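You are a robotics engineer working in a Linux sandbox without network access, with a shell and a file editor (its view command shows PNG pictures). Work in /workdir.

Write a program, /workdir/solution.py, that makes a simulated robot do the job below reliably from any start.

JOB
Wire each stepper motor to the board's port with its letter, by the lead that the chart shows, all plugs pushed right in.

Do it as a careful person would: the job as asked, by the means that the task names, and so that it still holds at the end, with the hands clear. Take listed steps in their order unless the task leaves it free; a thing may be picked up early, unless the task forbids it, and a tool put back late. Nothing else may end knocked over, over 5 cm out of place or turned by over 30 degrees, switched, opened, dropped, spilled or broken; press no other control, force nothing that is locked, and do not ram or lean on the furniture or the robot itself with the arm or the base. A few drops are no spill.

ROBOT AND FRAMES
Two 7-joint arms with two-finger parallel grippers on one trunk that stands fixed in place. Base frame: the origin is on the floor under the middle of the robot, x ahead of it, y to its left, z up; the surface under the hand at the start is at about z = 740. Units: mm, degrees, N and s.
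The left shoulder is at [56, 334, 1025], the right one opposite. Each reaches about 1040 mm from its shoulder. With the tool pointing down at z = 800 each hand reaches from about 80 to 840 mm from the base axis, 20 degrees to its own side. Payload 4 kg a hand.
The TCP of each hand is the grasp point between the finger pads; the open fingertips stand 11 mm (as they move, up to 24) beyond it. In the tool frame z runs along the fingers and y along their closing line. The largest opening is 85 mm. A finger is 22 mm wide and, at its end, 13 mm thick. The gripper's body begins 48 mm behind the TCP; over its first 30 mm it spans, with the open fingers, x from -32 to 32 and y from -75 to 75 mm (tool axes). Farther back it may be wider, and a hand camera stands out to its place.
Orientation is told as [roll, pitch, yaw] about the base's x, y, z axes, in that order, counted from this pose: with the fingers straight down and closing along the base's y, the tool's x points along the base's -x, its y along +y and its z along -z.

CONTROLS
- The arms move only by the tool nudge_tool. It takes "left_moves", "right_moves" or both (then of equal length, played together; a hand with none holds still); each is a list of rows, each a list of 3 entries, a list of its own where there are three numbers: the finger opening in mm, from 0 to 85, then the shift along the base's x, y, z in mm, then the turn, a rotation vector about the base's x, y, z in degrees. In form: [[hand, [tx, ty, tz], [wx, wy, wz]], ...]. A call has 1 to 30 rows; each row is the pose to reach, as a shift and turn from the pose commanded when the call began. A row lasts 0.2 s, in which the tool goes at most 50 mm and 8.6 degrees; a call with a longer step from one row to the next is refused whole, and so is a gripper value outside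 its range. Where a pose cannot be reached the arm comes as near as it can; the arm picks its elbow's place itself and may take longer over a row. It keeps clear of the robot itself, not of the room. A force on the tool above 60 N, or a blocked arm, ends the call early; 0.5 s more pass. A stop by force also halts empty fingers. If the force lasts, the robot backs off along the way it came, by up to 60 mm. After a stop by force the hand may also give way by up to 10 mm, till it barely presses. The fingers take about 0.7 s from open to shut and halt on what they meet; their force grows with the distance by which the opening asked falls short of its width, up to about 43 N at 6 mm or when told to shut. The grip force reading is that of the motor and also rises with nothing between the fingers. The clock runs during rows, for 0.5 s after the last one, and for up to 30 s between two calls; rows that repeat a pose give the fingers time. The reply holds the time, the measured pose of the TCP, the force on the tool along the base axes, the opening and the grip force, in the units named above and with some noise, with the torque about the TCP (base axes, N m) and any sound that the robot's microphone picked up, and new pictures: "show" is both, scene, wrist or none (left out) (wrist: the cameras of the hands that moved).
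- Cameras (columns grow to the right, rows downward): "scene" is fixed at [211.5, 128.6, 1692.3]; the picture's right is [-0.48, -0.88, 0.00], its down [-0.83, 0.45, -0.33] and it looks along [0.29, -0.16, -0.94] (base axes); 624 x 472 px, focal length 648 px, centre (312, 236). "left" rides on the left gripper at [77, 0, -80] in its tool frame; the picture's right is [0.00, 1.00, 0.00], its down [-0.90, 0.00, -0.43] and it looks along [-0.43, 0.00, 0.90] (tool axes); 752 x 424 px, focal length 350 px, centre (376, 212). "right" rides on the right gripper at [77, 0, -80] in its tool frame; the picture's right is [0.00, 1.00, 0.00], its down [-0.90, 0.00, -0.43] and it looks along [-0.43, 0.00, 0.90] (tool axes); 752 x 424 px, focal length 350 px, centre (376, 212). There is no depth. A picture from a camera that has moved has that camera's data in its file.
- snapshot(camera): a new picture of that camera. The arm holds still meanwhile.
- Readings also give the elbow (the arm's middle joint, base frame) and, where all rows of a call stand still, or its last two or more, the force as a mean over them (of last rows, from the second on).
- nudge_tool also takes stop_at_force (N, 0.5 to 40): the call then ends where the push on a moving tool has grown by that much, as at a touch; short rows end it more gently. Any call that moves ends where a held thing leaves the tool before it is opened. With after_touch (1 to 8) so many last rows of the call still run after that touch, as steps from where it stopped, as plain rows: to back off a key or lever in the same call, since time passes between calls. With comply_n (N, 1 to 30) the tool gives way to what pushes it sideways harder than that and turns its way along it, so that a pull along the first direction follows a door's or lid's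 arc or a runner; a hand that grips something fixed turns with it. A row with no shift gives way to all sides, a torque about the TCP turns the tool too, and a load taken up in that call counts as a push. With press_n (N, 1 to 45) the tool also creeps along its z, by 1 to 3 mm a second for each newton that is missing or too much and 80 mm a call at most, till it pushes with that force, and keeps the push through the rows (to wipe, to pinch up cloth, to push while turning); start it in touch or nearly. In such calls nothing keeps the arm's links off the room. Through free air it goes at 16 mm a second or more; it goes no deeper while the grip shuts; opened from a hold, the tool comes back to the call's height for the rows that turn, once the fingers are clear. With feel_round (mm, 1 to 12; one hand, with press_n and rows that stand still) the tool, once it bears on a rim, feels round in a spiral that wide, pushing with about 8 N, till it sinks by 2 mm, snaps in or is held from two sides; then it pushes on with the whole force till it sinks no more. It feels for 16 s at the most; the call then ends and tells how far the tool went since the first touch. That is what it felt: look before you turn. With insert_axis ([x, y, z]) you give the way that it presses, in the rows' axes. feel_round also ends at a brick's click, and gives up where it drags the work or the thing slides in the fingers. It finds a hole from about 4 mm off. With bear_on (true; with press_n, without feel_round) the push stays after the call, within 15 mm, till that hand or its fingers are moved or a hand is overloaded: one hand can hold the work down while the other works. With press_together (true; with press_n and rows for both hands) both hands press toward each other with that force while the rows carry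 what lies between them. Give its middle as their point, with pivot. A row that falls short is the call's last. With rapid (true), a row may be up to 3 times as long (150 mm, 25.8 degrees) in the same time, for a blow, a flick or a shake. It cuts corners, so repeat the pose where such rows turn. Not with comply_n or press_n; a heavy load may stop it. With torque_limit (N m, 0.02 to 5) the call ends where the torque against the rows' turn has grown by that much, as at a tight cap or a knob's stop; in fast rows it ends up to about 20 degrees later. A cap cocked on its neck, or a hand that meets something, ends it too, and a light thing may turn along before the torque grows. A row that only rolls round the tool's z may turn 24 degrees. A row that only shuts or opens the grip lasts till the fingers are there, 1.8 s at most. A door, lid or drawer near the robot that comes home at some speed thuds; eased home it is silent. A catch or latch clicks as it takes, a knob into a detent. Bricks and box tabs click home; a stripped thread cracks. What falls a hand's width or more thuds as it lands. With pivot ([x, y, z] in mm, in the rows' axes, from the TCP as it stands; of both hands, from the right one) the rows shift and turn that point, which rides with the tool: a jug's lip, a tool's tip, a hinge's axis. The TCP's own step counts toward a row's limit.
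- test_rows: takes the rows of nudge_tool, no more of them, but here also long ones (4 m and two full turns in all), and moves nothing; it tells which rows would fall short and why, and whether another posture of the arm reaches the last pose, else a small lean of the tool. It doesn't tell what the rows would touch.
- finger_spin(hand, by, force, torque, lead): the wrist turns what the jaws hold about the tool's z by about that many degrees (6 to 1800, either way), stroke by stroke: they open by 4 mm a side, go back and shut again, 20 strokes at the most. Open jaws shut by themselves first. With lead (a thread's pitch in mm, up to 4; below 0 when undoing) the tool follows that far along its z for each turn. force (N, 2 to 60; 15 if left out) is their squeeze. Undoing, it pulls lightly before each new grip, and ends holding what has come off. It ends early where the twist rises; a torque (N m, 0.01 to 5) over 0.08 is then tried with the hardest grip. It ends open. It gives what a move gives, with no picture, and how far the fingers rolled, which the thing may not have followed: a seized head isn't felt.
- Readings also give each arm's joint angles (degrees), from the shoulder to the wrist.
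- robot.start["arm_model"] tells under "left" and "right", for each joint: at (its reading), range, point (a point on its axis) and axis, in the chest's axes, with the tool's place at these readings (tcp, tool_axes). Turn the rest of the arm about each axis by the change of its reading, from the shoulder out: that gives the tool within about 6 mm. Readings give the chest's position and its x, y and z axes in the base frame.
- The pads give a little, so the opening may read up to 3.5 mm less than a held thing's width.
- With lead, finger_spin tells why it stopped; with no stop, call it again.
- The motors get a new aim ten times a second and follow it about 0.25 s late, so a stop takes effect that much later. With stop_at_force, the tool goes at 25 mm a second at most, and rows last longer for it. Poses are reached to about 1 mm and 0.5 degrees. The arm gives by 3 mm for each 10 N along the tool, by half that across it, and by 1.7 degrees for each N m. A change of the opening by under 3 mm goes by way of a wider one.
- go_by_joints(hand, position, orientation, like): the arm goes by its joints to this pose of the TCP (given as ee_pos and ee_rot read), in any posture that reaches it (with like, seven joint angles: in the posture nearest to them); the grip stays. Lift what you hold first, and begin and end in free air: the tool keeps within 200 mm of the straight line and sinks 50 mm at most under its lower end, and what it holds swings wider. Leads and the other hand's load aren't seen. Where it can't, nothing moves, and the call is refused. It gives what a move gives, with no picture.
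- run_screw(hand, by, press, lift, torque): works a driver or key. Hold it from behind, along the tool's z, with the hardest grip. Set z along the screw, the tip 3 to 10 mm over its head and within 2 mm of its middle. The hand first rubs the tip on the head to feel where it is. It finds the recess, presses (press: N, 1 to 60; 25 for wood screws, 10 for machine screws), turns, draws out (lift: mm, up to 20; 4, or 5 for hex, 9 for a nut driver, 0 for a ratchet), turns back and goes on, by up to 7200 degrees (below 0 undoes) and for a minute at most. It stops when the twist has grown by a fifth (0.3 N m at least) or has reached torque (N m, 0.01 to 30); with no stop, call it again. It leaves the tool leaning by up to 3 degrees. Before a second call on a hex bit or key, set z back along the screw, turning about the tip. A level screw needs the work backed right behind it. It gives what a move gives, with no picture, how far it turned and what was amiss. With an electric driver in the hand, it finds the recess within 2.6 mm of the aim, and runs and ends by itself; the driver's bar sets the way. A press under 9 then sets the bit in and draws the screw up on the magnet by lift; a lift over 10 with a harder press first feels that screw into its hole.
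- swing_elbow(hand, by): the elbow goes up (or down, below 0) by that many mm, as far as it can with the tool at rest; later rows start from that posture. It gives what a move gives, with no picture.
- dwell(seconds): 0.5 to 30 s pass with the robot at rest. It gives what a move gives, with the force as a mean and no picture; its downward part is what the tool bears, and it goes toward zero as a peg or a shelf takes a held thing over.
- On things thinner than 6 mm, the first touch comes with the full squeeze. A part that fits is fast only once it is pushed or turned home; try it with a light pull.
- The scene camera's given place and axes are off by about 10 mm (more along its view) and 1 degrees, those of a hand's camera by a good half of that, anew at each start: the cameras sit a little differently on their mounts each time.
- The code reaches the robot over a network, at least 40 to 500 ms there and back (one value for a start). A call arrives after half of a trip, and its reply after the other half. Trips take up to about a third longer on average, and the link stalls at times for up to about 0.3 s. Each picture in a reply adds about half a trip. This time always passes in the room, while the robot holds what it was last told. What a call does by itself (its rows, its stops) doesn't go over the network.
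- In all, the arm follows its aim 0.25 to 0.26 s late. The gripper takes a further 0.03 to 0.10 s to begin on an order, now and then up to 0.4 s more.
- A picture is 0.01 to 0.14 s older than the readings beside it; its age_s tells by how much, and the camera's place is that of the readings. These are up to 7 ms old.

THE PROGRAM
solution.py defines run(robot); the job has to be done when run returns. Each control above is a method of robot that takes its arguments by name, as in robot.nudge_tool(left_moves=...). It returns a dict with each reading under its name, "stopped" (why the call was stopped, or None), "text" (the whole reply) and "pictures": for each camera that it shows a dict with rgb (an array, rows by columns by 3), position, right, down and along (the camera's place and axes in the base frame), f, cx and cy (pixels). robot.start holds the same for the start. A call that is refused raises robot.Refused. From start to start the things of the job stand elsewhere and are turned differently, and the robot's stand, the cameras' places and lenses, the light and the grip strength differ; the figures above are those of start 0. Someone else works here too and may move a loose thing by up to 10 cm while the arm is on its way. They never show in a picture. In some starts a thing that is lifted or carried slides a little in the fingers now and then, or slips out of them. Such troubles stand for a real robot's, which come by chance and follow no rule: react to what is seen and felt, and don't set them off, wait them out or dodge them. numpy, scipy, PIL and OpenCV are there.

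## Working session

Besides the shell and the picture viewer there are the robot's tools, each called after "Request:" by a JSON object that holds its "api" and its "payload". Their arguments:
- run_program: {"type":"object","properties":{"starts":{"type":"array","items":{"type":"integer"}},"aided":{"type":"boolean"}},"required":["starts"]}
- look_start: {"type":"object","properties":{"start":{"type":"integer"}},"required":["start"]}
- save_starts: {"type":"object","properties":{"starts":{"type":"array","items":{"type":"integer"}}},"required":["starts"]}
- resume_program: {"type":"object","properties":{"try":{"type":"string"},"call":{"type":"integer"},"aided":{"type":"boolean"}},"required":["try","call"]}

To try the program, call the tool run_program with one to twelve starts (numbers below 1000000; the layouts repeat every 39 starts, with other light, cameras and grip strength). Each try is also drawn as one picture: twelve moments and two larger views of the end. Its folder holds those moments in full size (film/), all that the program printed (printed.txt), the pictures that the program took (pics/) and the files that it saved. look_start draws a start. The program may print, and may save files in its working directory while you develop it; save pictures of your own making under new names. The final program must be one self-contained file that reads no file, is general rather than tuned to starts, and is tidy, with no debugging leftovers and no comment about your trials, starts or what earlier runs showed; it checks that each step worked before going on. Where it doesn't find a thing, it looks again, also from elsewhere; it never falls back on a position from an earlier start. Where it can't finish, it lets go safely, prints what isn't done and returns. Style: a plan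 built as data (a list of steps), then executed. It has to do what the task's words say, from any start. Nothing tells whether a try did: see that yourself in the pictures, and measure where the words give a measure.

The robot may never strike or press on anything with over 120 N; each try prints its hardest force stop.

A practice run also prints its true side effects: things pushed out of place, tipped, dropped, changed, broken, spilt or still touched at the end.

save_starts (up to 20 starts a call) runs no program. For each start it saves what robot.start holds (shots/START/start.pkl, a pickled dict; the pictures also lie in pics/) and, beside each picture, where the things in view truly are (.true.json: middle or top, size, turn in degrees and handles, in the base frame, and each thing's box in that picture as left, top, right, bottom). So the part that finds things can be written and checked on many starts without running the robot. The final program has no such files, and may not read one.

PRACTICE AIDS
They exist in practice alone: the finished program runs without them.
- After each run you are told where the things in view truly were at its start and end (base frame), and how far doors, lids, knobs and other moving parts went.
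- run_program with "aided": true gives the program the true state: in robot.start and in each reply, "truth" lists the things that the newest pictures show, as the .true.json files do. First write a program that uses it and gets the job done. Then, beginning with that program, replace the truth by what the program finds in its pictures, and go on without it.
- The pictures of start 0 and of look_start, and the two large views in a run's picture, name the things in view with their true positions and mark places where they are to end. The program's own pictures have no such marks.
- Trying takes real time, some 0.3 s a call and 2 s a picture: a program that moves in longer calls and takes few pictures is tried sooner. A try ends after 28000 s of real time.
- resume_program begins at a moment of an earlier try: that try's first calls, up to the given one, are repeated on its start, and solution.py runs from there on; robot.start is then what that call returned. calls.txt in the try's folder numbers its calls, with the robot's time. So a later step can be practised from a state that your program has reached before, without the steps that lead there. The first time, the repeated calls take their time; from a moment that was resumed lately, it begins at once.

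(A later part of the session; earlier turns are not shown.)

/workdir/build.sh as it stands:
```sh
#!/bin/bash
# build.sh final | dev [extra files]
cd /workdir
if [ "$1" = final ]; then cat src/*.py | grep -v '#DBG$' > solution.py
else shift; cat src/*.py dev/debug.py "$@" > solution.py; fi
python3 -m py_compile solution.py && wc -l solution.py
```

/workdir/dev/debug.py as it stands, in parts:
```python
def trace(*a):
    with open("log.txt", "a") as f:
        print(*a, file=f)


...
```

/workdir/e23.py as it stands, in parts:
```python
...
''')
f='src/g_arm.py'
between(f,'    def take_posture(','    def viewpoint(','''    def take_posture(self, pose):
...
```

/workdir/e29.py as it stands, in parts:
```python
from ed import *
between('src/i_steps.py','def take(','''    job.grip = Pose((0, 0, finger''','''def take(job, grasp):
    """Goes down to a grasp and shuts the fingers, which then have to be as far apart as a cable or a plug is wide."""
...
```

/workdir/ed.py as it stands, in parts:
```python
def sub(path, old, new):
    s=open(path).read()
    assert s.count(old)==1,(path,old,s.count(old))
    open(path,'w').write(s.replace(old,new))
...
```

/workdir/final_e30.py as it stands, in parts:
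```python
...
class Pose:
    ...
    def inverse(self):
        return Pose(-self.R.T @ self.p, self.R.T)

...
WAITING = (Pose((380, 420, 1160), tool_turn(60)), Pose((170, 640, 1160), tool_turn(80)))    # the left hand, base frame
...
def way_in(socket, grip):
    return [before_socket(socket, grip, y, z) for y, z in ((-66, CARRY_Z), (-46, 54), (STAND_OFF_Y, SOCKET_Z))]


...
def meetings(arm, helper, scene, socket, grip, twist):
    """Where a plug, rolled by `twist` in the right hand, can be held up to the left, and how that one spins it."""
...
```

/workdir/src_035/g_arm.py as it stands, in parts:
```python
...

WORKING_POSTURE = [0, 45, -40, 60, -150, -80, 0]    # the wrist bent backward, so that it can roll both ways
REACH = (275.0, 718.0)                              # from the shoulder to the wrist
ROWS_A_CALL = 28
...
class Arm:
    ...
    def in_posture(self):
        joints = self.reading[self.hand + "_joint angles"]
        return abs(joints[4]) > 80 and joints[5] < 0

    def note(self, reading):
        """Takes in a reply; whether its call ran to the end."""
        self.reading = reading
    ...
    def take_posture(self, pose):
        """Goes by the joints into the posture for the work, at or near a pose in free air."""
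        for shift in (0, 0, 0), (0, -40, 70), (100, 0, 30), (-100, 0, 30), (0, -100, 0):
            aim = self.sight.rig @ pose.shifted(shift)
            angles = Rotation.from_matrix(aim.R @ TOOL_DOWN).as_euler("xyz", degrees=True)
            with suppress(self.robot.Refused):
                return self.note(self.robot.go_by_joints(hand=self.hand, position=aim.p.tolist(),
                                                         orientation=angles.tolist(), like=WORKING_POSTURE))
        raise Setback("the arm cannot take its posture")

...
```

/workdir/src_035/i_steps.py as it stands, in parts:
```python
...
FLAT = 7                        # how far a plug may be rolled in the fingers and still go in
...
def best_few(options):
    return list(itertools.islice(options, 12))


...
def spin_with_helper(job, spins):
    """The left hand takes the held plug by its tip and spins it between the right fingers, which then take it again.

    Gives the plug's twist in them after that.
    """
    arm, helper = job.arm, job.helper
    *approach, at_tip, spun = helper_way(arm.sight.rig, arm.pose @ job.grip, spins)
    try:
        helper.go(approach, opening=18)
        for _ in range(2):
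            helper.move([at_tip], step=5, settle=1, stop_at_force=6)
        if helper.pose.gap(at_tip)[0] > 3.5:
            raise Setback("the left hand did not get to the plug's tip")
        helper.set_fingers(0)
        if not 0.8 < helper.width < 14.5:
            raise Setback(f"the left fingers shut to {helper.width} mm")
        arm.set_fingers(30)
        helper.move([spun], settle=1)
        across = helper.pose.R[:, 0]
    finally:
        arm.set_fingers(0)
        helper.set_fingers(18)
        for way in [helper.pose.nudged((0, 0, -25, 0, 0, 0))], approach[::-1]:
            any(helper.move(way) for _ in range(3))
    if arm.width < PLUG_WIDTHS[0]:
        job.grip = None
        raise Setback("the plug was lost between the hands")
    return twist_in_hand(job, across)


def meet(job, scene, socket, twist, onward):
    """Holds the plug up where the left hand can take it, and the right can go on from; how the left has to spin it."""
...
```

```bash
cd /workdir && cp final_e30.py solution.py; grep -v "^      t" runs/038_start402/log.txt | cut -c1-260 | head -50
```

```text
STEP park_left_hand ()
STEP find_rig ()
NOTE rig 0.5
STEP measure_rig ()
calibrated [0.87 0.86 0.87 0.85 0.91] [609.99 157.47 740.  ] -44.99 [ 2.41 -2.95  3.72  0.48 -0.21  0.19]
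left q [5.7, 18.4, 105.1, 85.3, -18.0, 99.3, -162.7] rig [609.98620266 157.46702497 740.        ]
CASE 6 8 45 60
   test left left hand would fall short: row 3, 4, 5, 6 (row 3: joint 6, 7 at its end (1 is at the shoulder); short by 410.0 mm and 53.0 degrees; another posture of the arm reaches the last pose)
OPT 0 ([125.0, -110.0, 100.0], [0.0, -35.0, 120.0]) (-45.0, -90) False [418.6, -494.0, 1164.0]
   test left left hand would fall short: row 3, 4, 5, 6 (row 3: joint 6, 7 at its end (1 is at the shoulder); short by 409.0 mm and 50.0 degrees; another posture of the arm reaches the last pose)
OPT 1 ([125.0, -110.0, 100.0], [0.0, -35.0, 135.0]) (-45.0, -90) False [441.0, -492.9, 1099.6]
   test left left hand would fall short: row 3, 4, 5, 6 (row 3: joint 6, 7 at its end (1 is at the shoulder); short by 408.0 mm and 42.0 degrees; another posture of the arm reaches the last pose)
OPT 2 ([125.0, -110.0, 100.0], [0.0, -50.0, 120.0]) (-45.0, -90) False [410.4, -555.3, 1081.9]
   test left left hand would fall short: row 3, 4, 5, 6 (row 3: joint 6, 7 at its end (1 is at the shoulder); short by 412.0 mm and 54.0 degrees; another posture of the arm reaches the last pose)
OPT 3 ([125.0, -110.0, 130.0], [0.0, -35.0, 120.0]) (-45.0, -90) False [416.0, -496.8, 1184.6]
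   test left left hand would fall short: row 3, 4, 5, 6 (row 3: joint 6, 7 at its end (1 is at the shoulder); short by 409.0 mm and 48.0 degrees; another posture of the arm reaches the last pose)
OPT 4 ([125.0, -110.0, 100.0], [0.0, -35.0, 150.0]) (-45.0, -90) False [461.8, -454.9, 1068.0]
   test left left hand would fall short: row 3, 4, 5 (row 3: joint 6, 7 at its end (1 is at the shoulder); short by 352.0 mm and 50.0 degrees; another posture of the arm reaches the last pose)
OPT 5 ([75.0, -110.0, 100.0], [0.0, -35.0, 120.0]) (-45.0, -90) False [419.1, -457.8, 1205.9]
   test left left hand would fall short: row 3, 4, 5, 6 (row 3: joint 6, 7 at its end (1 is at the shoulder); short by 463.0 mm and 55.0 degrees; another posture of the arm reaches the last pose)
OPT 6 ([175.0, -110.0, 100.0], [0.0, -35.0, 120.0]) (-45.0, -90) False [417.5, -509.0, 1152.1]
   test left left hand would fall short: row 3, 4, 5, 6 (row 3: joint 6, 7 at its end (1 is at the shoulder); short by 408.0 mm and 36.0 degrees; another posture of the arm reaches the last pose)
OPT 7 ([125.0, -110.0, 100.0], [0.0, -50.0, 135.0]) (-45.0, -90) False [427.8, -537.4, 1025.7]
   test left left hand would fall short: row 3, 4, 5 (row 3: joint 6, 7 at its end (1 is at the shoulder); short by 336.0 mm and 45.0 degrees; another posture of the arm reaches the last pose)
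OPT 8 ([75.0, -110.0, 100.0], [0.0, -50.0, 105.0]) (-45.0, -90) False [400.4, -390.5, 1269.6]
   test left left hand would fall short: row 3, 4, 5, 6 (row 3: joint 6, 7 at its end (1 is at the shoulder); short by 407.0 mm and 50.0 degrees; another posture of the arm reaches the last pose)
OPT 9 ([125.0, -110.0, 130.0], [0.0, -35.0, 135.0]) (-45.0, -90) False [430.4, -488.4, 1142.0]
   test left left hand would fall short: row 3, 4, 5 (row 3: joint 6, 7 at its end (1 is at the shoulder); short by 365.0 mm and 59.0 degrees; another posture of the arm reaches the last pose)
OPT 10 ([75.0, -110.0, 130.0], [0.0, -35.0, 105.0]) (-45.0, -90) False [357.5, -371.1, 1314.1]
   test left left hand would fall short: row 3, 4, 5, 6 (row 3: joint 6, 7 at its end (1 is at the shoulder); short by 407.0 mm and 42.0 degrees; another posture of the arm reaches the last pose)
OPT 11 ([125.0, -110.0, 130.0], [0.0, -50.0, 120.0]) (-45.0, -90) False [407.9, -553.2, 1107.2]
CASE 6 8 -45 60
   test left left hand would fall short: row 3, 4, 5, 6 (row 3: joint 6, 7 at its end (1 is at the shoulder); short by 457.0 mm and 76.0 degrees; another posture of the arm reaches the last pose)
OPT 0 ([125.0, -110.0, 100.0], [0.0, -35.0, 120.0]) (45.0, 90) False [426.0, -504.0, 1147.6]
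   test left left hand would fall short: row 3, 4, 5, 6 (row 3: joint 6, 7 at its end (1 is at the shoulder); short by 451.0 mm and 86.0 degrees; another posture of the arm reaches the last pose)
OPT 1 ([125.0, -110.0, 100.0], [0.0, -35.0, 135.0]) (45.0, 90) False [442.3, -493.8, 1076.0]
   test left left hand would fall short: row 3, 4, 5, 6 (row 3: joint 6, 7 at its end (1 is at the shoulder); short by 459.0 mm and 67.0 degrees; another posture of the arm reaches the last pose)
OPT 2 ([125.0, -110.0, 100.0], [0.0, -50.0, 120.0]) (45.0, 90) False [408.0, -562.3, 1037.7]
   test left left hand would fall short: row 3, 4, 5, 6 (row 3: joint 6, 7 at its end (1 is at the shoulder); short by 449.0 mm and 76.0 degrees; another posture of the arm reaches the last pose)
OPT 3 ([125.0, -110.0, 130.0], [0.0, -35.0, 120.0]) (45.0, 90) False [423.0, -512.4, 1135.8]
   test left left hand would fall short: row 3, 4, 5, 6, 7 (row 3: joint 6, 7 at its end (1 is at the shoulder); short by 213.0 mm and 47.0 degrees; another posture of the arm reaches the last pose)
OPT 4 ([125.0, -110.0, 100.0], [0.0, -35.0, 150.0]) (45.0, 90) False [462.7, -450.9, 1036.5]
   test left left hand would fall short: row 3, 4, 5, 6 (row 3: joint 6, 7 at its end (1 is at the shoulder); short by 412.0 mm and 76.0 degrees; another posture of the arm reaches the last pose)
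OPT 5 ([75.0, -110.0, 100.0], [0.0, -35.0, 120.0]) (45.0, 90) False [418.0, -465.2, 1199.5]
   test left left hand would fall short: row 3, 4, 5, 6 (row 3: joint 6, 7 at its end (1 is at the shoulder); short by 503.0 mm and 77.0 degrees; another posture of the arm reaches the last pose)
OPT 6 ([175.0, -110.0, 100.0], [0.0, -35.0, 120.0]) (45.0, 90) False [419.3, -515.5, 1140.9]
   test left left hand would fall short: row 3, 4, 5, 6 (row 3: joint 6, 7 at its end (1 is at the shoulder); short by 454.0 mm and 79.0 degrees; another posture of the arm reaches the last pose)
OPT 7 ([125.0, -110.0, 100.0], [0.0, -50.0, 135.0]) (45.0, 90) False [424.2, -539.2, 1013.4]
   test left left hand would fall short: row 3, 4, 5, 6 (row 3: joint 6, 7 at its end (1 is at the shoulder); short by 419.0 mm and 56.0 degrees; another posture of the arm reaches the last pose)
OPT 8 ([75.0, -110.0, 100.0], [0.0, -50.0, 105.0]) (45.0, 90) False [396.4, -393.0, 1266.0]
```

```bash
cd /workdir; for f in runs/02[6-9]*/log.txt runs/03[0-8]*/log.txt; do l=$(grep -m1 LEFT $f | sed 's/.* q //' | cut -c1-45); m=$(grep -c "NOTE meet" $f); t=$(grep -c "test left" $f); echo "${f:5:12} $l meet=$m neg=$t"; done | sort -t'[' -k2 -n | awk '{printf "%s%s", $0, (NR%2?"   |  ":"\n")}'; python3 - <<'EOF'
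import pickle,glob,numpy as np
d=pickle.load(open('/workdir/shots/0/start.pkl','rb'))
print([j['range'] for j in d['arm_model']['left']['joints']] if 'joints' in d['arm_model']['left'] else d['arm_model']['left'])
EOF
```

```text
031_start276 [-134, 25, -97, 82, 25, 100, 141]    meet=0 neg=0   |  028_start249 [-129, 33, -107, 82, 33, 106, 130]    meet=0 neg=0
028_start263 [-129, 34, -107, 82, 33, 106, 129]    meet=0 neg=0   |  032_start12/ [-129, 33, -107, 82, 33, 106, 130]    meet=0 neg=0
031_start265 [-124, 7, -60, 82, 6, 95, 164]    meet=0 neg=0   |  029_start66/ [-115, 5, -48, 82, 3, 94, 167]    meet=0 neg=0
030_start66/ [-115, 5, -48, 82, 3, 94, 167]    meet=0 neg=0   |  035_start314 [-102, 4, -34, 82, 2, 94, 168]    meet=0 neg=0
035_start333 [-96, 3, -28, 83, 2, 94, 169]    meet=0 neg=0   |  028_start261 [-74, 2, -3, 84, 0, 94, 171]    meet=0 neg=0
035_start348 [-74, 2, -3, 84, 0, 94, 171]    meet=0 neg=0   |  027_start67/ [-68, 2, 2, 84, 0, 94, 170]    meet=16 neg=0
031_start267 [-68, 2, 3, 84, 0, 94, 171]    meet=0 neg=0   |  035_start318 [-67, 2, 4, 84, 0, 94, 171]    meet=0 neg=0
035_start324 [-66, 2, 4, 84, 0, 94, 171]    meet=0 neg=0   |  030_start49/ [-64, 2, 8, 84, 0, 94, 171]    meet=0 neg=0
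031_start285 [-64, 2, 7, 84, 0, 94, 171]    meet=0 neg=0   |  035_start344 [-64, 2, 8, 84, -1, 94, 172]    meet=0 neg=0
028_start253 [-63, 2, 8, 84, 0, 94, 171]    meet=0 neg=0   |  029_start49/ [-63, 2, 8, 84, 0, 94, 171]    meet=0 neg=0
031_start279 [-62, 2, 9, 84, 0, 94, 171]    meet=1 neg=0   |  028_start252 [-58, 2, 14, 84, 0, 94, 171]    meet=1 neg=0
035_start332 [-58, 2, 13, 84, 0, 94, 172]    meet=0 neg=0   |  027_start79/ [-57, 2, 14, 84, 0, 94, 171]    meet=18 neg=0
028_start244 [-57, 2, 14, 84, 0, 94, 171]    meet=0 neg=0   |  028_start257 [-57, 2, 14, 84, -1, 94, 171]    meet=0 neg=0
031_start264 [-56, 2, 15, 84, 0, 95, 171]    meet=0 neg=0   |  028_start247 [-55, 2, 17, 84, -1, 95, 172]    meet=0 neg=0
035_start336 [-55, 2, 16, 83, -1, 95, 172]    meet=0 neg=0   |  031_start291 [-53, 2, 18, 84, 0, 94, 171]    meet=1 neg=0
032_start6/l [-52, 1, 20, 84, 0, 94, 172]    meet=0 neg=0   |  035_start330 [-52, 2, 20, 84, -1, 95, 172]    meet=1 neg=0
026_start96/ [-51, 1, 20, 84, 0, 94, 171]    meet=1 neg=0   |  026_start57/ [-49, 1, 23, 85, 0, 94, 172]    meet=1 neg=24
029_start52/ [-48, 2, 23, 84, 0, 95, 172]    meet=0 neg=0   |  030_start52/ [-48, 2, 24, 84, -1, 95, 172]    meet=0 neg=0
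031_start275 [-48, 2, 24, 84, 0, 94, 172]    meet=0 neg=0   |  029_start69/ [-46, 2, 26, 85, -1, 93, 172]    meet=0 neg=0
030_start69/ [-46, 2, 26, 85, -1, 93, 172]    meet=0 neg=0   |  028_start234 [-45, 1, 26, 84, 0, 94, 171]    meet=0 neg=0
035_start329 [-44, 2, 28, 84, -1, 95, 172]    meet=0 neg=0   |  031_start272 [-43, 1, 28, 84, 0, 94, 171]    meet=0 neg=0
031_start271 [-42, 2, 30, 84, -1, 95, 172]    meet=0 neg=0   |  028_start245 [-39, 2, 33, 84, -1, 94, 172]    meet=0 neg=0
027_start53/ [-38, 2, 35, 84, -1, 95, 172]    meet=19 neg=0   |  028_start248 [-37, 1, 35, 85, 0, 94, 172]    meet=0 neg=0
035_start347 [-36, 1, 36, 84, -1, 94, 171]    meet=0 neg=0   |  027_start76/ [-30, 1, 42, 85, -1, 94, 172]    meet=18 neg=0
033_start285 [-25, 56, -26, 82, -14, 88, 140]    meet=1 neg=0   |  034_start285 [-24, 57, -27, 81, -13, 89, 142]    meet=4 neg=0
035_start328 [-5, 2, 69, 85, -2, 95, 174]    meet=0 neg=0   |  031_start282 [6, 18, 103, 85, -17, 99, -165]    meet=0 neg=0
038_start402 [6, 18, 105, 85, -18, 99, -163]    meet=0 neg=36   |  028_start262 [7, 16, 102, 85, -16, 98, -167]    meet=0 neg=0
031_start268 [45, -35, 67, 86, 33, 107, 127]    meet=0 neg=0   |  {'at': [-41.92, 25.41, -73.91, 79.11, 24.39, 92.99, 150.98], 'range': [[-175.0, 175.0], [-126.0, 126.0], [-175.0, 175.0], [2.0, 145.0], [-175.0, 175.0], [-117.0, 117.0], [-175.0, 175.0]], 'point': [[60.0, 330.0, -128.4], [56.4, 334.0, 0.0], [119.3, 399.0, 190.0], [183.5, 454.3, 382.7], [362.7, 348.5, 396.5], [455.2, 297.1, 402.2], [455.3, 296.9, 234.8]], 'axis': [[0.0, 0.0, -1.0], [-0.6681, 0.7441, 0.0], [0.3193, 0.2867, 0.9033], [0.4606, 0.7861, -0.4123], [0.8736, -0.4836, 0.0538], [0.4843, 0.8749, 0.0001], [0.0015, -0.0007, -1.0]], 'slides': [False, False, False, False, False, False, False], 'tcp': [455.5, 296.8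, 92.7], 'tool_axes': [[-1.0, -0.0008, -0.0015], [-0.0008, 1.0, -0.0007], [0.0015, -0.0007, -1.0]]}
```

```bash
cd /workdir && cat > e31.py <<'EOF'
from ed import sub
G,I="src/g_arm.py","src/i_steps.py"
sub(G,'''WORKING_POSTURE = [0, 45, -40, 60, -150, -80, 0]    # the wrist bent backward, so that it can roll both ways
''','''POSTURES = {
    "right": [0, 45, -40, 60, -150, -80, 0],        # the wrist bent backward, so that it can roll both ways
    "left": [-55, 2, 16, 84, 0, 94, 170],           # the elbow up, and the wrist free to turn toward the right hand
}
''')
sub(G,'''        joints = self.reading[self.hand + "_joint angles"]
        return abs(joints[4]) > 80 and joints[5] < 0
''','''        joints = self.reading[self.hand + "_joint angles"]
        if self.hand == "right":
            return abs(joints[4]) > 80 and joints[5] < 0
        return abs(np.subtract(joints, POSTURES["left"]))[4:].max() < 15
''')
sub(G,'''like=WORKING_POSTURE''','''like=POSTURES[self.hand]''')
sub(I,'''    arm, helper = job.arm, job.helper
    for held, spins in best_few(meetings(''','''    arm, helper = job.arm, job.helper
    if not helper.in_posture:
        trace("NOTE left posture")  #DBG
        helper.take_posture(arm.sight.rig.inverse() @ WAITING[-1])
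    for held, spins in best_few(meetings(''')
EOF
python3 e31.py && cat > dev/force6.py <<'EOF'


FORCE = [False, 0]
_take, _twist_in_hand, _square_up = take, twist_in_hand, square_up
def take(job, grasp):
    _take(job, grasp)
    FORCE[0] = grasp.plug.socket is None and not grasp.along
def twist_in_hand(job, across):
    t, forced, FORCE[0] = _twist_in_hand(job, across), FORCE[0], False
    return 1000 if forced and abs(t) <= FLAT and FORCE[1] < 4 else t
def square_up(job, scene, socket, twist):
    if twist == 1000:
        FORCE[1] += 1
        first, last = meet(job, scene, socket, 90, way_in(socket, job.grip))
        twist = spin_with_helper(job, (first, last * (1.0, 0.5, 1.0, 0.6, 0.4)[FORCE[1] % 5]))
        trace("NOTE forced", socket, twist, job.arm.width)
    if abs(twist) > FLAT:
        _square_up(job, scene, socket, twist)
EOF
./build.sh dev dev/force6.py
```

```text
2002 solution.py
```

Request:
{"api": "run_program", "payload": {"starts": [402,268,249,262]}}

```text
start 402: the program ran to its end; ended at 855 s after 371 calls; force stops 0; side effects: none; picture: runs/039_start402/film.png
truly, at the start (base frame, mm): green motor lead middle [477.0, -11.0, 743.0]; green plug middle [342.0, 111.0, 746.0], turned 48.0 degrees; green plug middle [611.0, -135.0, 746.0], turned -132.0 degrees; red motor lead middle [482.0, 59.0, 743.0]; red plug middle [350.0, 184.0, 746.0], turned 47.0 degrees; red plug middle [616.0, -66.0, 746.0], turned -133.0 degrees; yellow motor lead middle [628.0, 55.0, 744.0]; yellow plug middle [535.0, 212.0, 747.0], turned 27.0 degrees; yellow plug middle [734.0, -93.0, 746.0], turned -142.0 degrees; blue motor lead middle [522.0, 162.0, 743.0]; blue plug middle [376.0, 269.0, 746.0], turned 49.0 degrees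; blue plug middle [668.0, 55.0, 746.0], turned -133.0 degrees; wiring chart middle [746.0, 324.0, 873.0], turned -46.0 degrees
truly, at the end (base frame, mm): green motor lead middle [609.0, 26.0, 772.0]; green plug middle [589.0, 162.0, 780.0], turned -45.0 degrees; green plug middle [739.0, 11.0, 780.0], turned -45.0 degrees; red motor lead middle [517.0, 136.0, 765.0]; red plug middle [513.0, 237.0, 780.0], turned 135.0 degrees; red plug middle [563.0, 187.0, 780.0], turned -45.0 degrees; yellow motor lead middle [586.0, 57.0, 765.0]; yellow plug middle [640.0, 111.0, 780.0], turned 135.0 degrees; yellow plug middle [690.0, 60.0, 780.0], turned 135.0 degrees; blue motor lead middle [485.0, 157.0, 757.0]; blue plug middle [464.0, 287.0, 780.0], turned -45.0 degrees; blue plug middle [614.0, 136.0, 780.0], turned -45.0 degrees; wiring chart middle [746.0, 324.0, 873.0], turned -46.0 degrees
truly, parts that move: little finger link turns from 0 (shut) to 95 (open) degrees: 85 at the start, 85 to 85 on the way, 85 at the end; little finger tip turns from 0 (shut) to 95 (open) degrees: 85 at the start, 85 to 85 on the way, 85 at the end
connect (motor E) failed: the lead slipped out of the fingers
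connect (motor X) failed: the plug was lost between the hands
All eight plugs are right in.

start 268: the program ran to its end; ended at 844 s after 390 calls; force stops 0; side effects: none; picture: runs/039_start268/film.png
truly, at the start (base frame, mm): green motor lead middle [539.0, -58.0, 743.0]; green plug middle [402.0, 62.0, 746.0], turned 49.0 degrees; green plug middle [676.0, -180.0, 746.0], turned -132.0 degrees; red motor lead middle [600.0, 40.0, 744.0]; red plug middle [431.0, 107.0, 747.0], turned 73.0 degrees; red plug middle [765.0, -39.0, 746.0], turned -118.0 degrees; yellow motor lead middle [511.0, 79.0, 743.0]; yellow plug middle [377.0, 200.0, 746.0], turned 53.0 degrees; yellow plug middle [644.0, -43.0, 746.0], turned -126.0 degrees; blue motor lead middle [583.0, 114.0, 744.0]; blue plug middle [469.0, 256.0, 746.0], turned 42.0 degrees; blue plug middle [671.0, -43.0, 747.0], turned -161.0 degrees; wiring chart middle [797.0, 289.0, 873.0], turned -43.0 degrees
truly, at the end (base frame, mm): green motor lead middle [608.0, 25.0, 779.0]; green plug middle [589.0, 161.0, 780.0], turned -45.0 degrees; green plug middle [739.0, 11.0, 780.0], turned -45.0 degrees; red motor lead middle [469.0, 145.0, 762.0]; red plug middle [513.0, 237.0, 780.0], turned -45.0 degrees; red plug middle [563.0, 187.0, 780.0], turned -45.0 degrees; yellow motor lead middle [584.0, 45.0, 770.0]; yellow plug middle [640.0, 111.0, 780.0], turned -45.0 degrees; yellow plug middle [690.0, 60.0, 780.0], turned 135.0 degrees; blue motor lead middle [480.0, 156.0, 763.0]; blue plug middle [463.0, 287.0, 780.0], turned -45.0 degrees; blue plug middle [614.0, 136.0, 780.0], turned -45.0 degrees; wiring chart middle [797.0, 289.0, 873.0], turned -43.0 degrees
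truly, parts that move: little finger link turns from 0 (shut) to 95 (open) degrees: 85 at the start, 85 to 85 on the way, 85 at the end; little finger tip turns from 0 (shut) to 95 (open) degrees: 85 at the start, 85 to 85 on the way, 85 at the end
connect (port E) failed: the plug did not go in
All eight plugs are right in.

start 249: the program ran to its end; ended at 777 s after 359 calls; force stops 0; side effects: none; picture: runs/039_start249/film.png
truly, at the start (base frame, mm): green motor lead middle [473.0, -41.0, 743.0]; green plug middle [346.0, 90.0, 746.0], turned 44.0 degrees; green plug middle [598.0, -174.0, 746.0], turned -136.0 degrees; red motor lead middle [441.0, 49.0, 743.0]; red plug middle [321.0, 187.0, 746.0], turned 41.0 degrees; red plug middle [563.0, -87.0, 746.0], turned -139.0 degrees; yellow motor lead middle [542.0, -22.0, 743.0]; yellow plug middle [412.0, 107.0, 746.0], turned 45.0 degrees; yellow plug middle [670.0, -151.0, 746.0], turned -135.0 degrees; blue motor lead middle [601.0, 21.0, 743.0]; blue plug middle [476.0, 155.0, 746.0], turned 43.0 degrees; blue plug middle [726.0, -112.0, 746.0], turned -137.0 degrees; wiring chart middle [715.0, 307.0, 873.0], turned -47.0 degrees
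truly, at the end (base frame, mm): green motor lead middle [573.0, -9.0, 770.0]; green plug middle [553.0, 126.0, 780.0], turned -45.0 degrees; green plug middle [704.0, -25.0, 780.0], turned -45.0 degrees; red motor lead middle [432.0, 115.0, 762.0]; red plug middle [477.0, 202.0, 780.0], turned -45.0 degrees; red plug middle [528.0, 151.0, 780.0], turned -45.0 degrees; yellow motor lead middle [559.0, -11.0, 765.0]; yellow plug middle [604.0, 75.0, 780.0], turned 135.0 degrees; yellow plug middle [655.0, 25.0, 780.0], turned 135.0 degrees; blue motor lead middle [449.0, 118.0, 764.0]; blue plug middle [428.0, 252.0, 780.0], turned 135.0 degrees; blue plug middle [579.0, 101.0, 780.0], turned -45.0 degrees; wiring chart middle [715.0, 307.0, 873.0], turned -47.0 degrees
connect (motor E) failed: the plug has turned in the fingers
connect (port E) failed: the plug was lost between the hands
All eight plugs are right in.

start 262: the program ran to its end; ended at 852 s after 374 calls; force stops 0; side effects: none; picture: runs/039_start262/film.png
truly, at the start (base frame, mm): green motor lead middle [424.0, 65.0, 743.0]; green plug middle [288.0, 187.0, 746.0], turned 48.0 degrees; green plug middle [559.0, -58.0, 746.0], turned -132.0 degrees; red motor lead middle [441.0, 157.0, 743.0]; red plug middle [324.0, 290.0, 746.0], turned 56.0 degrees; red plug middle [491.0, -11.0, 751.0], turned -178.0 degrees; yellow motor lead middle [548.0, 5.0, 744.0]; yellow plug middle [387.0, 77.0, 747.0], turned 79.0 degrees; yellow plug middle [682.0, -116.0, 746.0], turned -140.0 degrees; blue motor lead middle [591.0, 67.0, 743.0]; blue plug middle [458.0, 191.0, 746.0], turned 47.0 degrees; blue plug middle [726.0, -56.0, 746.0], turned -132.0 degrees; wiring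 chart middle [731.0, 377.0, 873.0], turned -43.0 degrees
truly, at the end (base frame, mm): green motor lead middle [572.0, 62.0, 770.0]; green plug middle [553.0, 197.0, 780.0], turned -45.0 degrees; green plug middle [704.0, 46.0, 780.0], turned -45.0 degrees; red motor lead middle [431.0, 186.0, 762.0]; red plug middle [477.0, 273.0, 780.0], turned -45.0 degrees; red plug middle [528.0, 223.0, 780.0], turned -45.0 degrees; yellow motor lead middle [559.0, 59.0, 764.0]; yellow plug middle [604.0, 146.0, 781.0], turned 135.0 degrees; yellow plug middle [655.0, 96.0, 780.0], turned 135.0 degrees; blue motor lead middle [451.0, 188.0, 763.0]; blue plug middle [428.0, 322.0, 780.0], turned -45.0 degrees; blue plug middle [579.0, 171.0, 780.0], turned 135.0 degrees; wiring chart middle [731.0, 377.0, 873.0], turned -43.0 degrees
connect (motor Z) failed: the plug was lost between the hands
connect (port E) failed: the plug was lost between the hands
All eight plugs are right in.
```

```bash
cd /workdir && ./build.sh final; for f in runs/039_*/log.txt; do echo "== $f meets $(grep -c 'NOTE meet' $f) neg $(grep -c 'test left' $f) postures $(grep -c 'left posture' $f)"; grep -m1 LEFT $f | sed 's/.* q //' | cut -c1-50; grep -A1 "left posture" $f | grep LEFT | sed 's/F \[.* q//' | cut -c1-150; grep "NOTE forced\|NOTE twist\|SETBACK" $f | tr '\n' ';' | sed 's/NOTE //g'; echo; grep "test left" $f | cut -c1-200 | head -3; done
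```

```text
1909 solution.py
== runs/039_start249/log.txt meets 8 neg 0 postures 5
[-129, 33, -106, 82, 33, 106, 130]   
      t197.2 LEFT [-653.0, 80.4, 420.2] y125.2 l-0.1 r0.0  [-66, 2, 5, 84, 0, 94, 171]   
      t250.0 LEFT [-653.0, 80.3, 419.8] y125.1 l-0.2 r0.1  [-70, 2, 1, 83, 0, 95, 171]   
      t318.2 LEFT [-652.5, 80.6, 420.3] y125.1 l0.1 r0.2  [-63, 2, 8, 84, 0, 94, 171]   
      t352.3 LEFT [-652.5, 80.4, 420.1] y125.1 l-0.0 r0.1  [-65, 2, 6, 84, 0, 94, 171]   
      t424.6 LEFT [-652.5, 80.4, 419.9] y125.1 l0.1 r0.2  [-69, 2, 2, 84, 0, 94, 171]   
forced 0 51.0 19.5;twist 89.0 13.2;twist 1.0 15.2;forced 4 88.0 13.4;twist 0.0 14.8;forced 6 2.0 15.4;SETBACK the plug has turned in the fingers;twist 1.0 15.2;SETBACK the plug was lost between the hands;
== runs/039_start262/log.txt meets 9 neg 0 postures 4
[6, 16, 101, 85, -15, 98, -167]   
      t113.4 LEFT [-601.5, 30.5, 419.9] y125.0 l0.2 r0.0  [-43, 1, 28, 84, -1, 94, 172]   
      t372.7 LEFT [-602.0, -9.7, 490.1] y124.9 l-0.0 r0.0  [-47, -2, 26, 74, 1, 107, 173]   
      t447.3 LEFT [-601.6, 30.2, 419.9] y124.6 l-0.2 r-0.1  [-65, 2, 6, 84, 0, 94, 171]   
      t503.0 LEFT [-602.6, 30.1, 420.4] y125.1 l-0.0 r0.1  [-67, 2, 4, 84, 0, 94, 171]   
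SETBACK the plug was lost between the hands;twist -1.0 15.3;forced 0 90.0 13.0;twist -2.0 15.4;forced 6 13.0 17.6;twist 86.0 13.9;twist 0.0 15.1;forced 5 67.0 17.8;SETBACK the plug was lost between the hands;
== runs/039_start268/log.txt meets 10 neg 0 postures 4
[45, -35, 67, 86, 33, 107, 128]   
      t123.2 LEFT [-652.8, 29.1, 420.1] y125.1 l0.1 r-0.1  [-39, 1, 34, 84, -1, 94, 172]   
      t176.9 LEFT [-652.4, 29.1, 419.9] y125.1 l-0.0 r0.2  [-68, 2, 2, 84, 0, 94, 171]   
      t320.2 LEFT [-652.6, 29.2, 419.8] y125.1 l-0.0 r0.1  [-68, 2, 3, 84, 0, 94, 171]   
      t573.8 LEFT [-652.8, 28.9, 420.0] y125.0 l-0.2 r0.0  [-68, 2, 3, 83, 0, 95, 171]   
forced 0 42.0 19.9;twist -89.0 13.2;twist 0.0 14.5;twist 1.0 15.3;forced 6 90.0 12.8;twist 0.0 14.8;forced 5 7.0 16.5;SETBACK the plug did not go in;forced 5 43.0 20.0;twist 88.0 13.5;twist -2.0 15.4;
== runs/039_start402/log.txt meets 9 neg 0 postures 3
[6, 18, 105, 85, -18, 99, -163]   
      t166.7 LEFT [-652.3, 31.7, 420.3] y125.0 l-0.2 r-0.1  [-43, 2, 29, 84, -1, 95, 172]   
      t604.5 LEFT [-651.8, 30.9, 420.1] y124.7 l-0.1 r-0.1  [-65, 2, 6, 84, 0, 94, 171]   
      t661.0 LEFT [-652.0, 31.0, 420.3] y125.0 l0.1 r0.2  [-62, 2, 9, 84, 0, 94, 171]   
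forced 6 65.0 18.1;SETBACK the lead slipped out of the fingers;forced 6 90.0 12.8;twist 0.0 15.0;twist -2.0 15.5;SETBACK the plug was lost between the hands;twist 0.0 14.9;forced 2 42.0 20.2;twist 90.0 12.9;twist 0.0 15.1;
```

```bash
cd /workdir && for r in 027 026; do for f in runs/${r}_*/log.txt; do echo "$f meets $(grep -c 'NOTE meet' $f) lost $(grep -c 'lost' $f): $(grep 'NOTE forced\|NOTE twist\|SETBACK' $f | tr '\n' ';' | sed 's/NOTE //g;s/twist/t/g;s/forced/f/g;s/\.0 / /g' | cut -c1-260)"; done; done; for f in runs/039_start{262,402}/log.txt; do echo == $f; grep -B11 "lost between" $f | sed 's/ q \[[^]]*\]//; s/^ *//' | cut -c1-130 | grep -v "LEFT \[-[3-6]"; done
```

```text
runs/027_start53/log.txt meets 19 lost 0: f -45 19.9;f -62.99999999999999 15.9;f -90 13.2;f -27 18.3;f -90 12.7;f -45 19.5;f -62.99999999999999 16.1;SETBACK the plug has turned in the fingers;f -90 13.0;f -27 18.3;SETBACK the arm fell short of its aim;f -45 20.0;
runs/027_start67/log.txt meets 16 lost 1: f -45 0.0;SETBACK lost in forcing;f -62.99999999999999 17.4;f -90 13.1;f -27 19.1;f -90 13.2;f -45 20.0;f -62.99999999999999 16.6;SETBACK the plug has turned in the fingers;f -90 13.4;
runs/027_start76/log.txt meets 18 lost 1: SETBACK the arm cannot take its posture (it found no way there; nothing moved);f -45 19.3;f -62.99999999999999 15.6;SETBACK the plug has turned in the fingers;f -90 13.1;f -27 18.4;f -90 13.3;f -45 0.0;SETBACK lost in forcing;f -62.99999999999999 16.4;SETBACK 
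runs/027_start79/log.txt meets 18 lost 1: f -45 0.0;SETBACK lost in forcing;f -62.99999999999999 16.5;SETBACK the plug did not go in;f -90 13.2;f -27 18.2;f -90 13.0;f -45 20.1;f -62.99999999999999 16.7;SETBACK the plug has turned in the fingers;f -90 13.0;f -27 18.2;f -90 13.2;
runs/026_start57/log.txt meets 1 lost 0: SETBACK the hands cannot meet to turn the plug;SETBACK the hands cannot meet to turn the plug;
runs/026_start96/log.txt meets 1 lost 0: 
== runs/039_start262/log.txt
NOTE meet ([-195.0, -110.0, 100.0], [0.0, -50.0, 90.0]) (0.0, -90) 14.9
t121.0 LEFT [-191.5, -69.6, 150.7] y89.7 l-40.5 r0.0 F [-0.6, -0.1, -0.3] o 18.6   
t123.0 LEFT [-194.4, -87.6, 129.1] y90.2 l-40.1 r0.6 F [-0.5, -0.2, -0.1] o 18.6   
t124.3 LEFT [-191.5, -88.1, 130.6] y90.7 l-40.1 r0.5 F [0.8, -0.6, 0.0] o 18.6   
t125.7 LEFT [-192.1, -87.9, 130.4] y90.8 l-40.0 r0.6 F [-0.2, -0.1, -0.2] o 11.3   
t126.9 [-192.2, -133.6, 111.9] y89.6 l58.0 r0.3 F [-0.1, 0.0, 0.1] o 30.2   
t128.9 LEFT [-192.4, -86.3, 129.4] y37.2 l-27.0 r-30.8 F [-0.5, -0.8, -0.4] o 10.6   
t130.3 [-195.2, -135.4, 113.5] y89.7 l58.1 r0.5 F [0.3, -1.4, 0.9] o 0.1  stopped in row 1 (right hand): the held thing left the t
t131.5 LEFT [-192.4, -84.9, 129.5] y37.6 l-26.6 r-30.4 F [0.0, 0.2, -0.2] o 18.1   
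t132.3 LEFT [-191.6, -68.3, 149.7] y37.7 l-26.5 r-30.3 F [-0.1, -0.4, 0.2] o 18.1   ['heard: thud']
SETBACK the plug was lost between the hands
--
NOTE meet ([54.0, -110.0, 100.0], [0.0, -50.0, 90.0]) (np.float64(-23.0), -90) 16.5
t600.5 LEFT [55.6, -74.6, 147.6] y60.9 l-36.4 r-18.0 F [-0.4, -0.6, 0.0] o 18.4   
t602.4 LEFT [54.0, -84.7, 131.0] y60.9 l-36.4 r-18.0 F [0.3, 0.4, 0.7] o 18.4   
t603.4 LEFT [54.0, -85.7, 129.0] y60.9 l-36.4 r-18.0 F [-0.0, -0.6, 0.5] o 18.4   
t604.8 LEFT [54.7, -85.9, 129.2] y61.0 l-36.3 r-18.1 F [1.7, -0.2, 0.2] o 11.8   
t606.0 [54.9, -132.8, 110.7] y89.2 l57.5 r0.3 F [-0.2, 0.2, -0.1] o 29.7   
t607.7 LEFT [56.2, -85.0, 129.6] y43.6 l-30.3 r-26.9 F [-0.8, 0.6, 0.4] o 11.0   ['left hand out of reach, approached as far as th
t609.5 [56.5, -134.1, 111.2] y89.2 l57.5 r0.1 F [1.4, -2.5, 1.3] o 0.2   
t611.6 LEFT [54.9, -81.1, 128.4] y44.0 l-30.2 r-26.2 F [-0.9, 0.6, -0.7] o 17.9  stopped in row 2 (right hand): the held thing lef
t612.4 LEFT [54.9, -66.1, 147.8] y44.0 l-30.2 r-26.2 F [0.4, -0.5, -0.9] o 17.9   
SETBACK the plug was lost between the hands
== runs/039_start402/log.txt
NOTE meet ([-125.0, -110.0, 100.0], [0.0, -50.0, 90.0]) (0.0, -90) 15.3
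t432.9 LEFT [-129.1, -70.6, 147.5] y90.2 l-40.3 r0.1 F [0.1, 0.1, -0.2] o 18.2   
t434.8 LEFT [-126.3, -85.5, 127.1] y90.2 l-40.3 r0.1 F [-0.7, 0.7, -0.5] o 18.2   
t435.8 LEFT [-127.0, -85.0, 128.3] y90.0 l-39.9 r-0.2 F [0.1, 0.6, 0.5] o 18.2   
t437.2 LEFT [-126.6, -85.0, 128.3] y90.1 l-39.9 r-0.2 F [1.0, -0.3, -0.1] o 11.5   
t438.5 [-126.1, -128.8, 107.4] y90.7 l57.9 r-0.6 F [-0.4, 0.2, 0.2] o 30.2   
t440.7 LEFT [-126.6, -83.8, 127.5] y28.8 l-22.3 r-34.4 F [0.1, 0.4, -0.7] o 11.5   
t442.0 [-126.5, -129.8, 106.9] y90.7 l57.9 r-0.7 F [0.9, -1.4, -0.2] o 0.0  stopped in row 2 (left hand): the held thing left the 
t443.4 LEFT [-126.3, -82.7, 127.8] y28.8 l-22.3 r-34.5 F [0.3, -0.1, 0.0] o 18.0   
t444.4 LEFT [-126.5, -66.4, 149.0] y28.8 l-22.3 r-34.5 F [-0.5, -0.2, -0.4] o 18.0   
SETBACK the plug was lost between the hands
```

```bash
cd /workdir && ./build.sh final && cp solution.py final_e31.py && awk 'length>120' solution.py | wc -l; grep -n "trace(\|debug\|DBG" solution.py; md5sum solution.py
```

```text
1909 solution.py
0
834ae54143ed5da8c5798b19202c055e  solution.py
```

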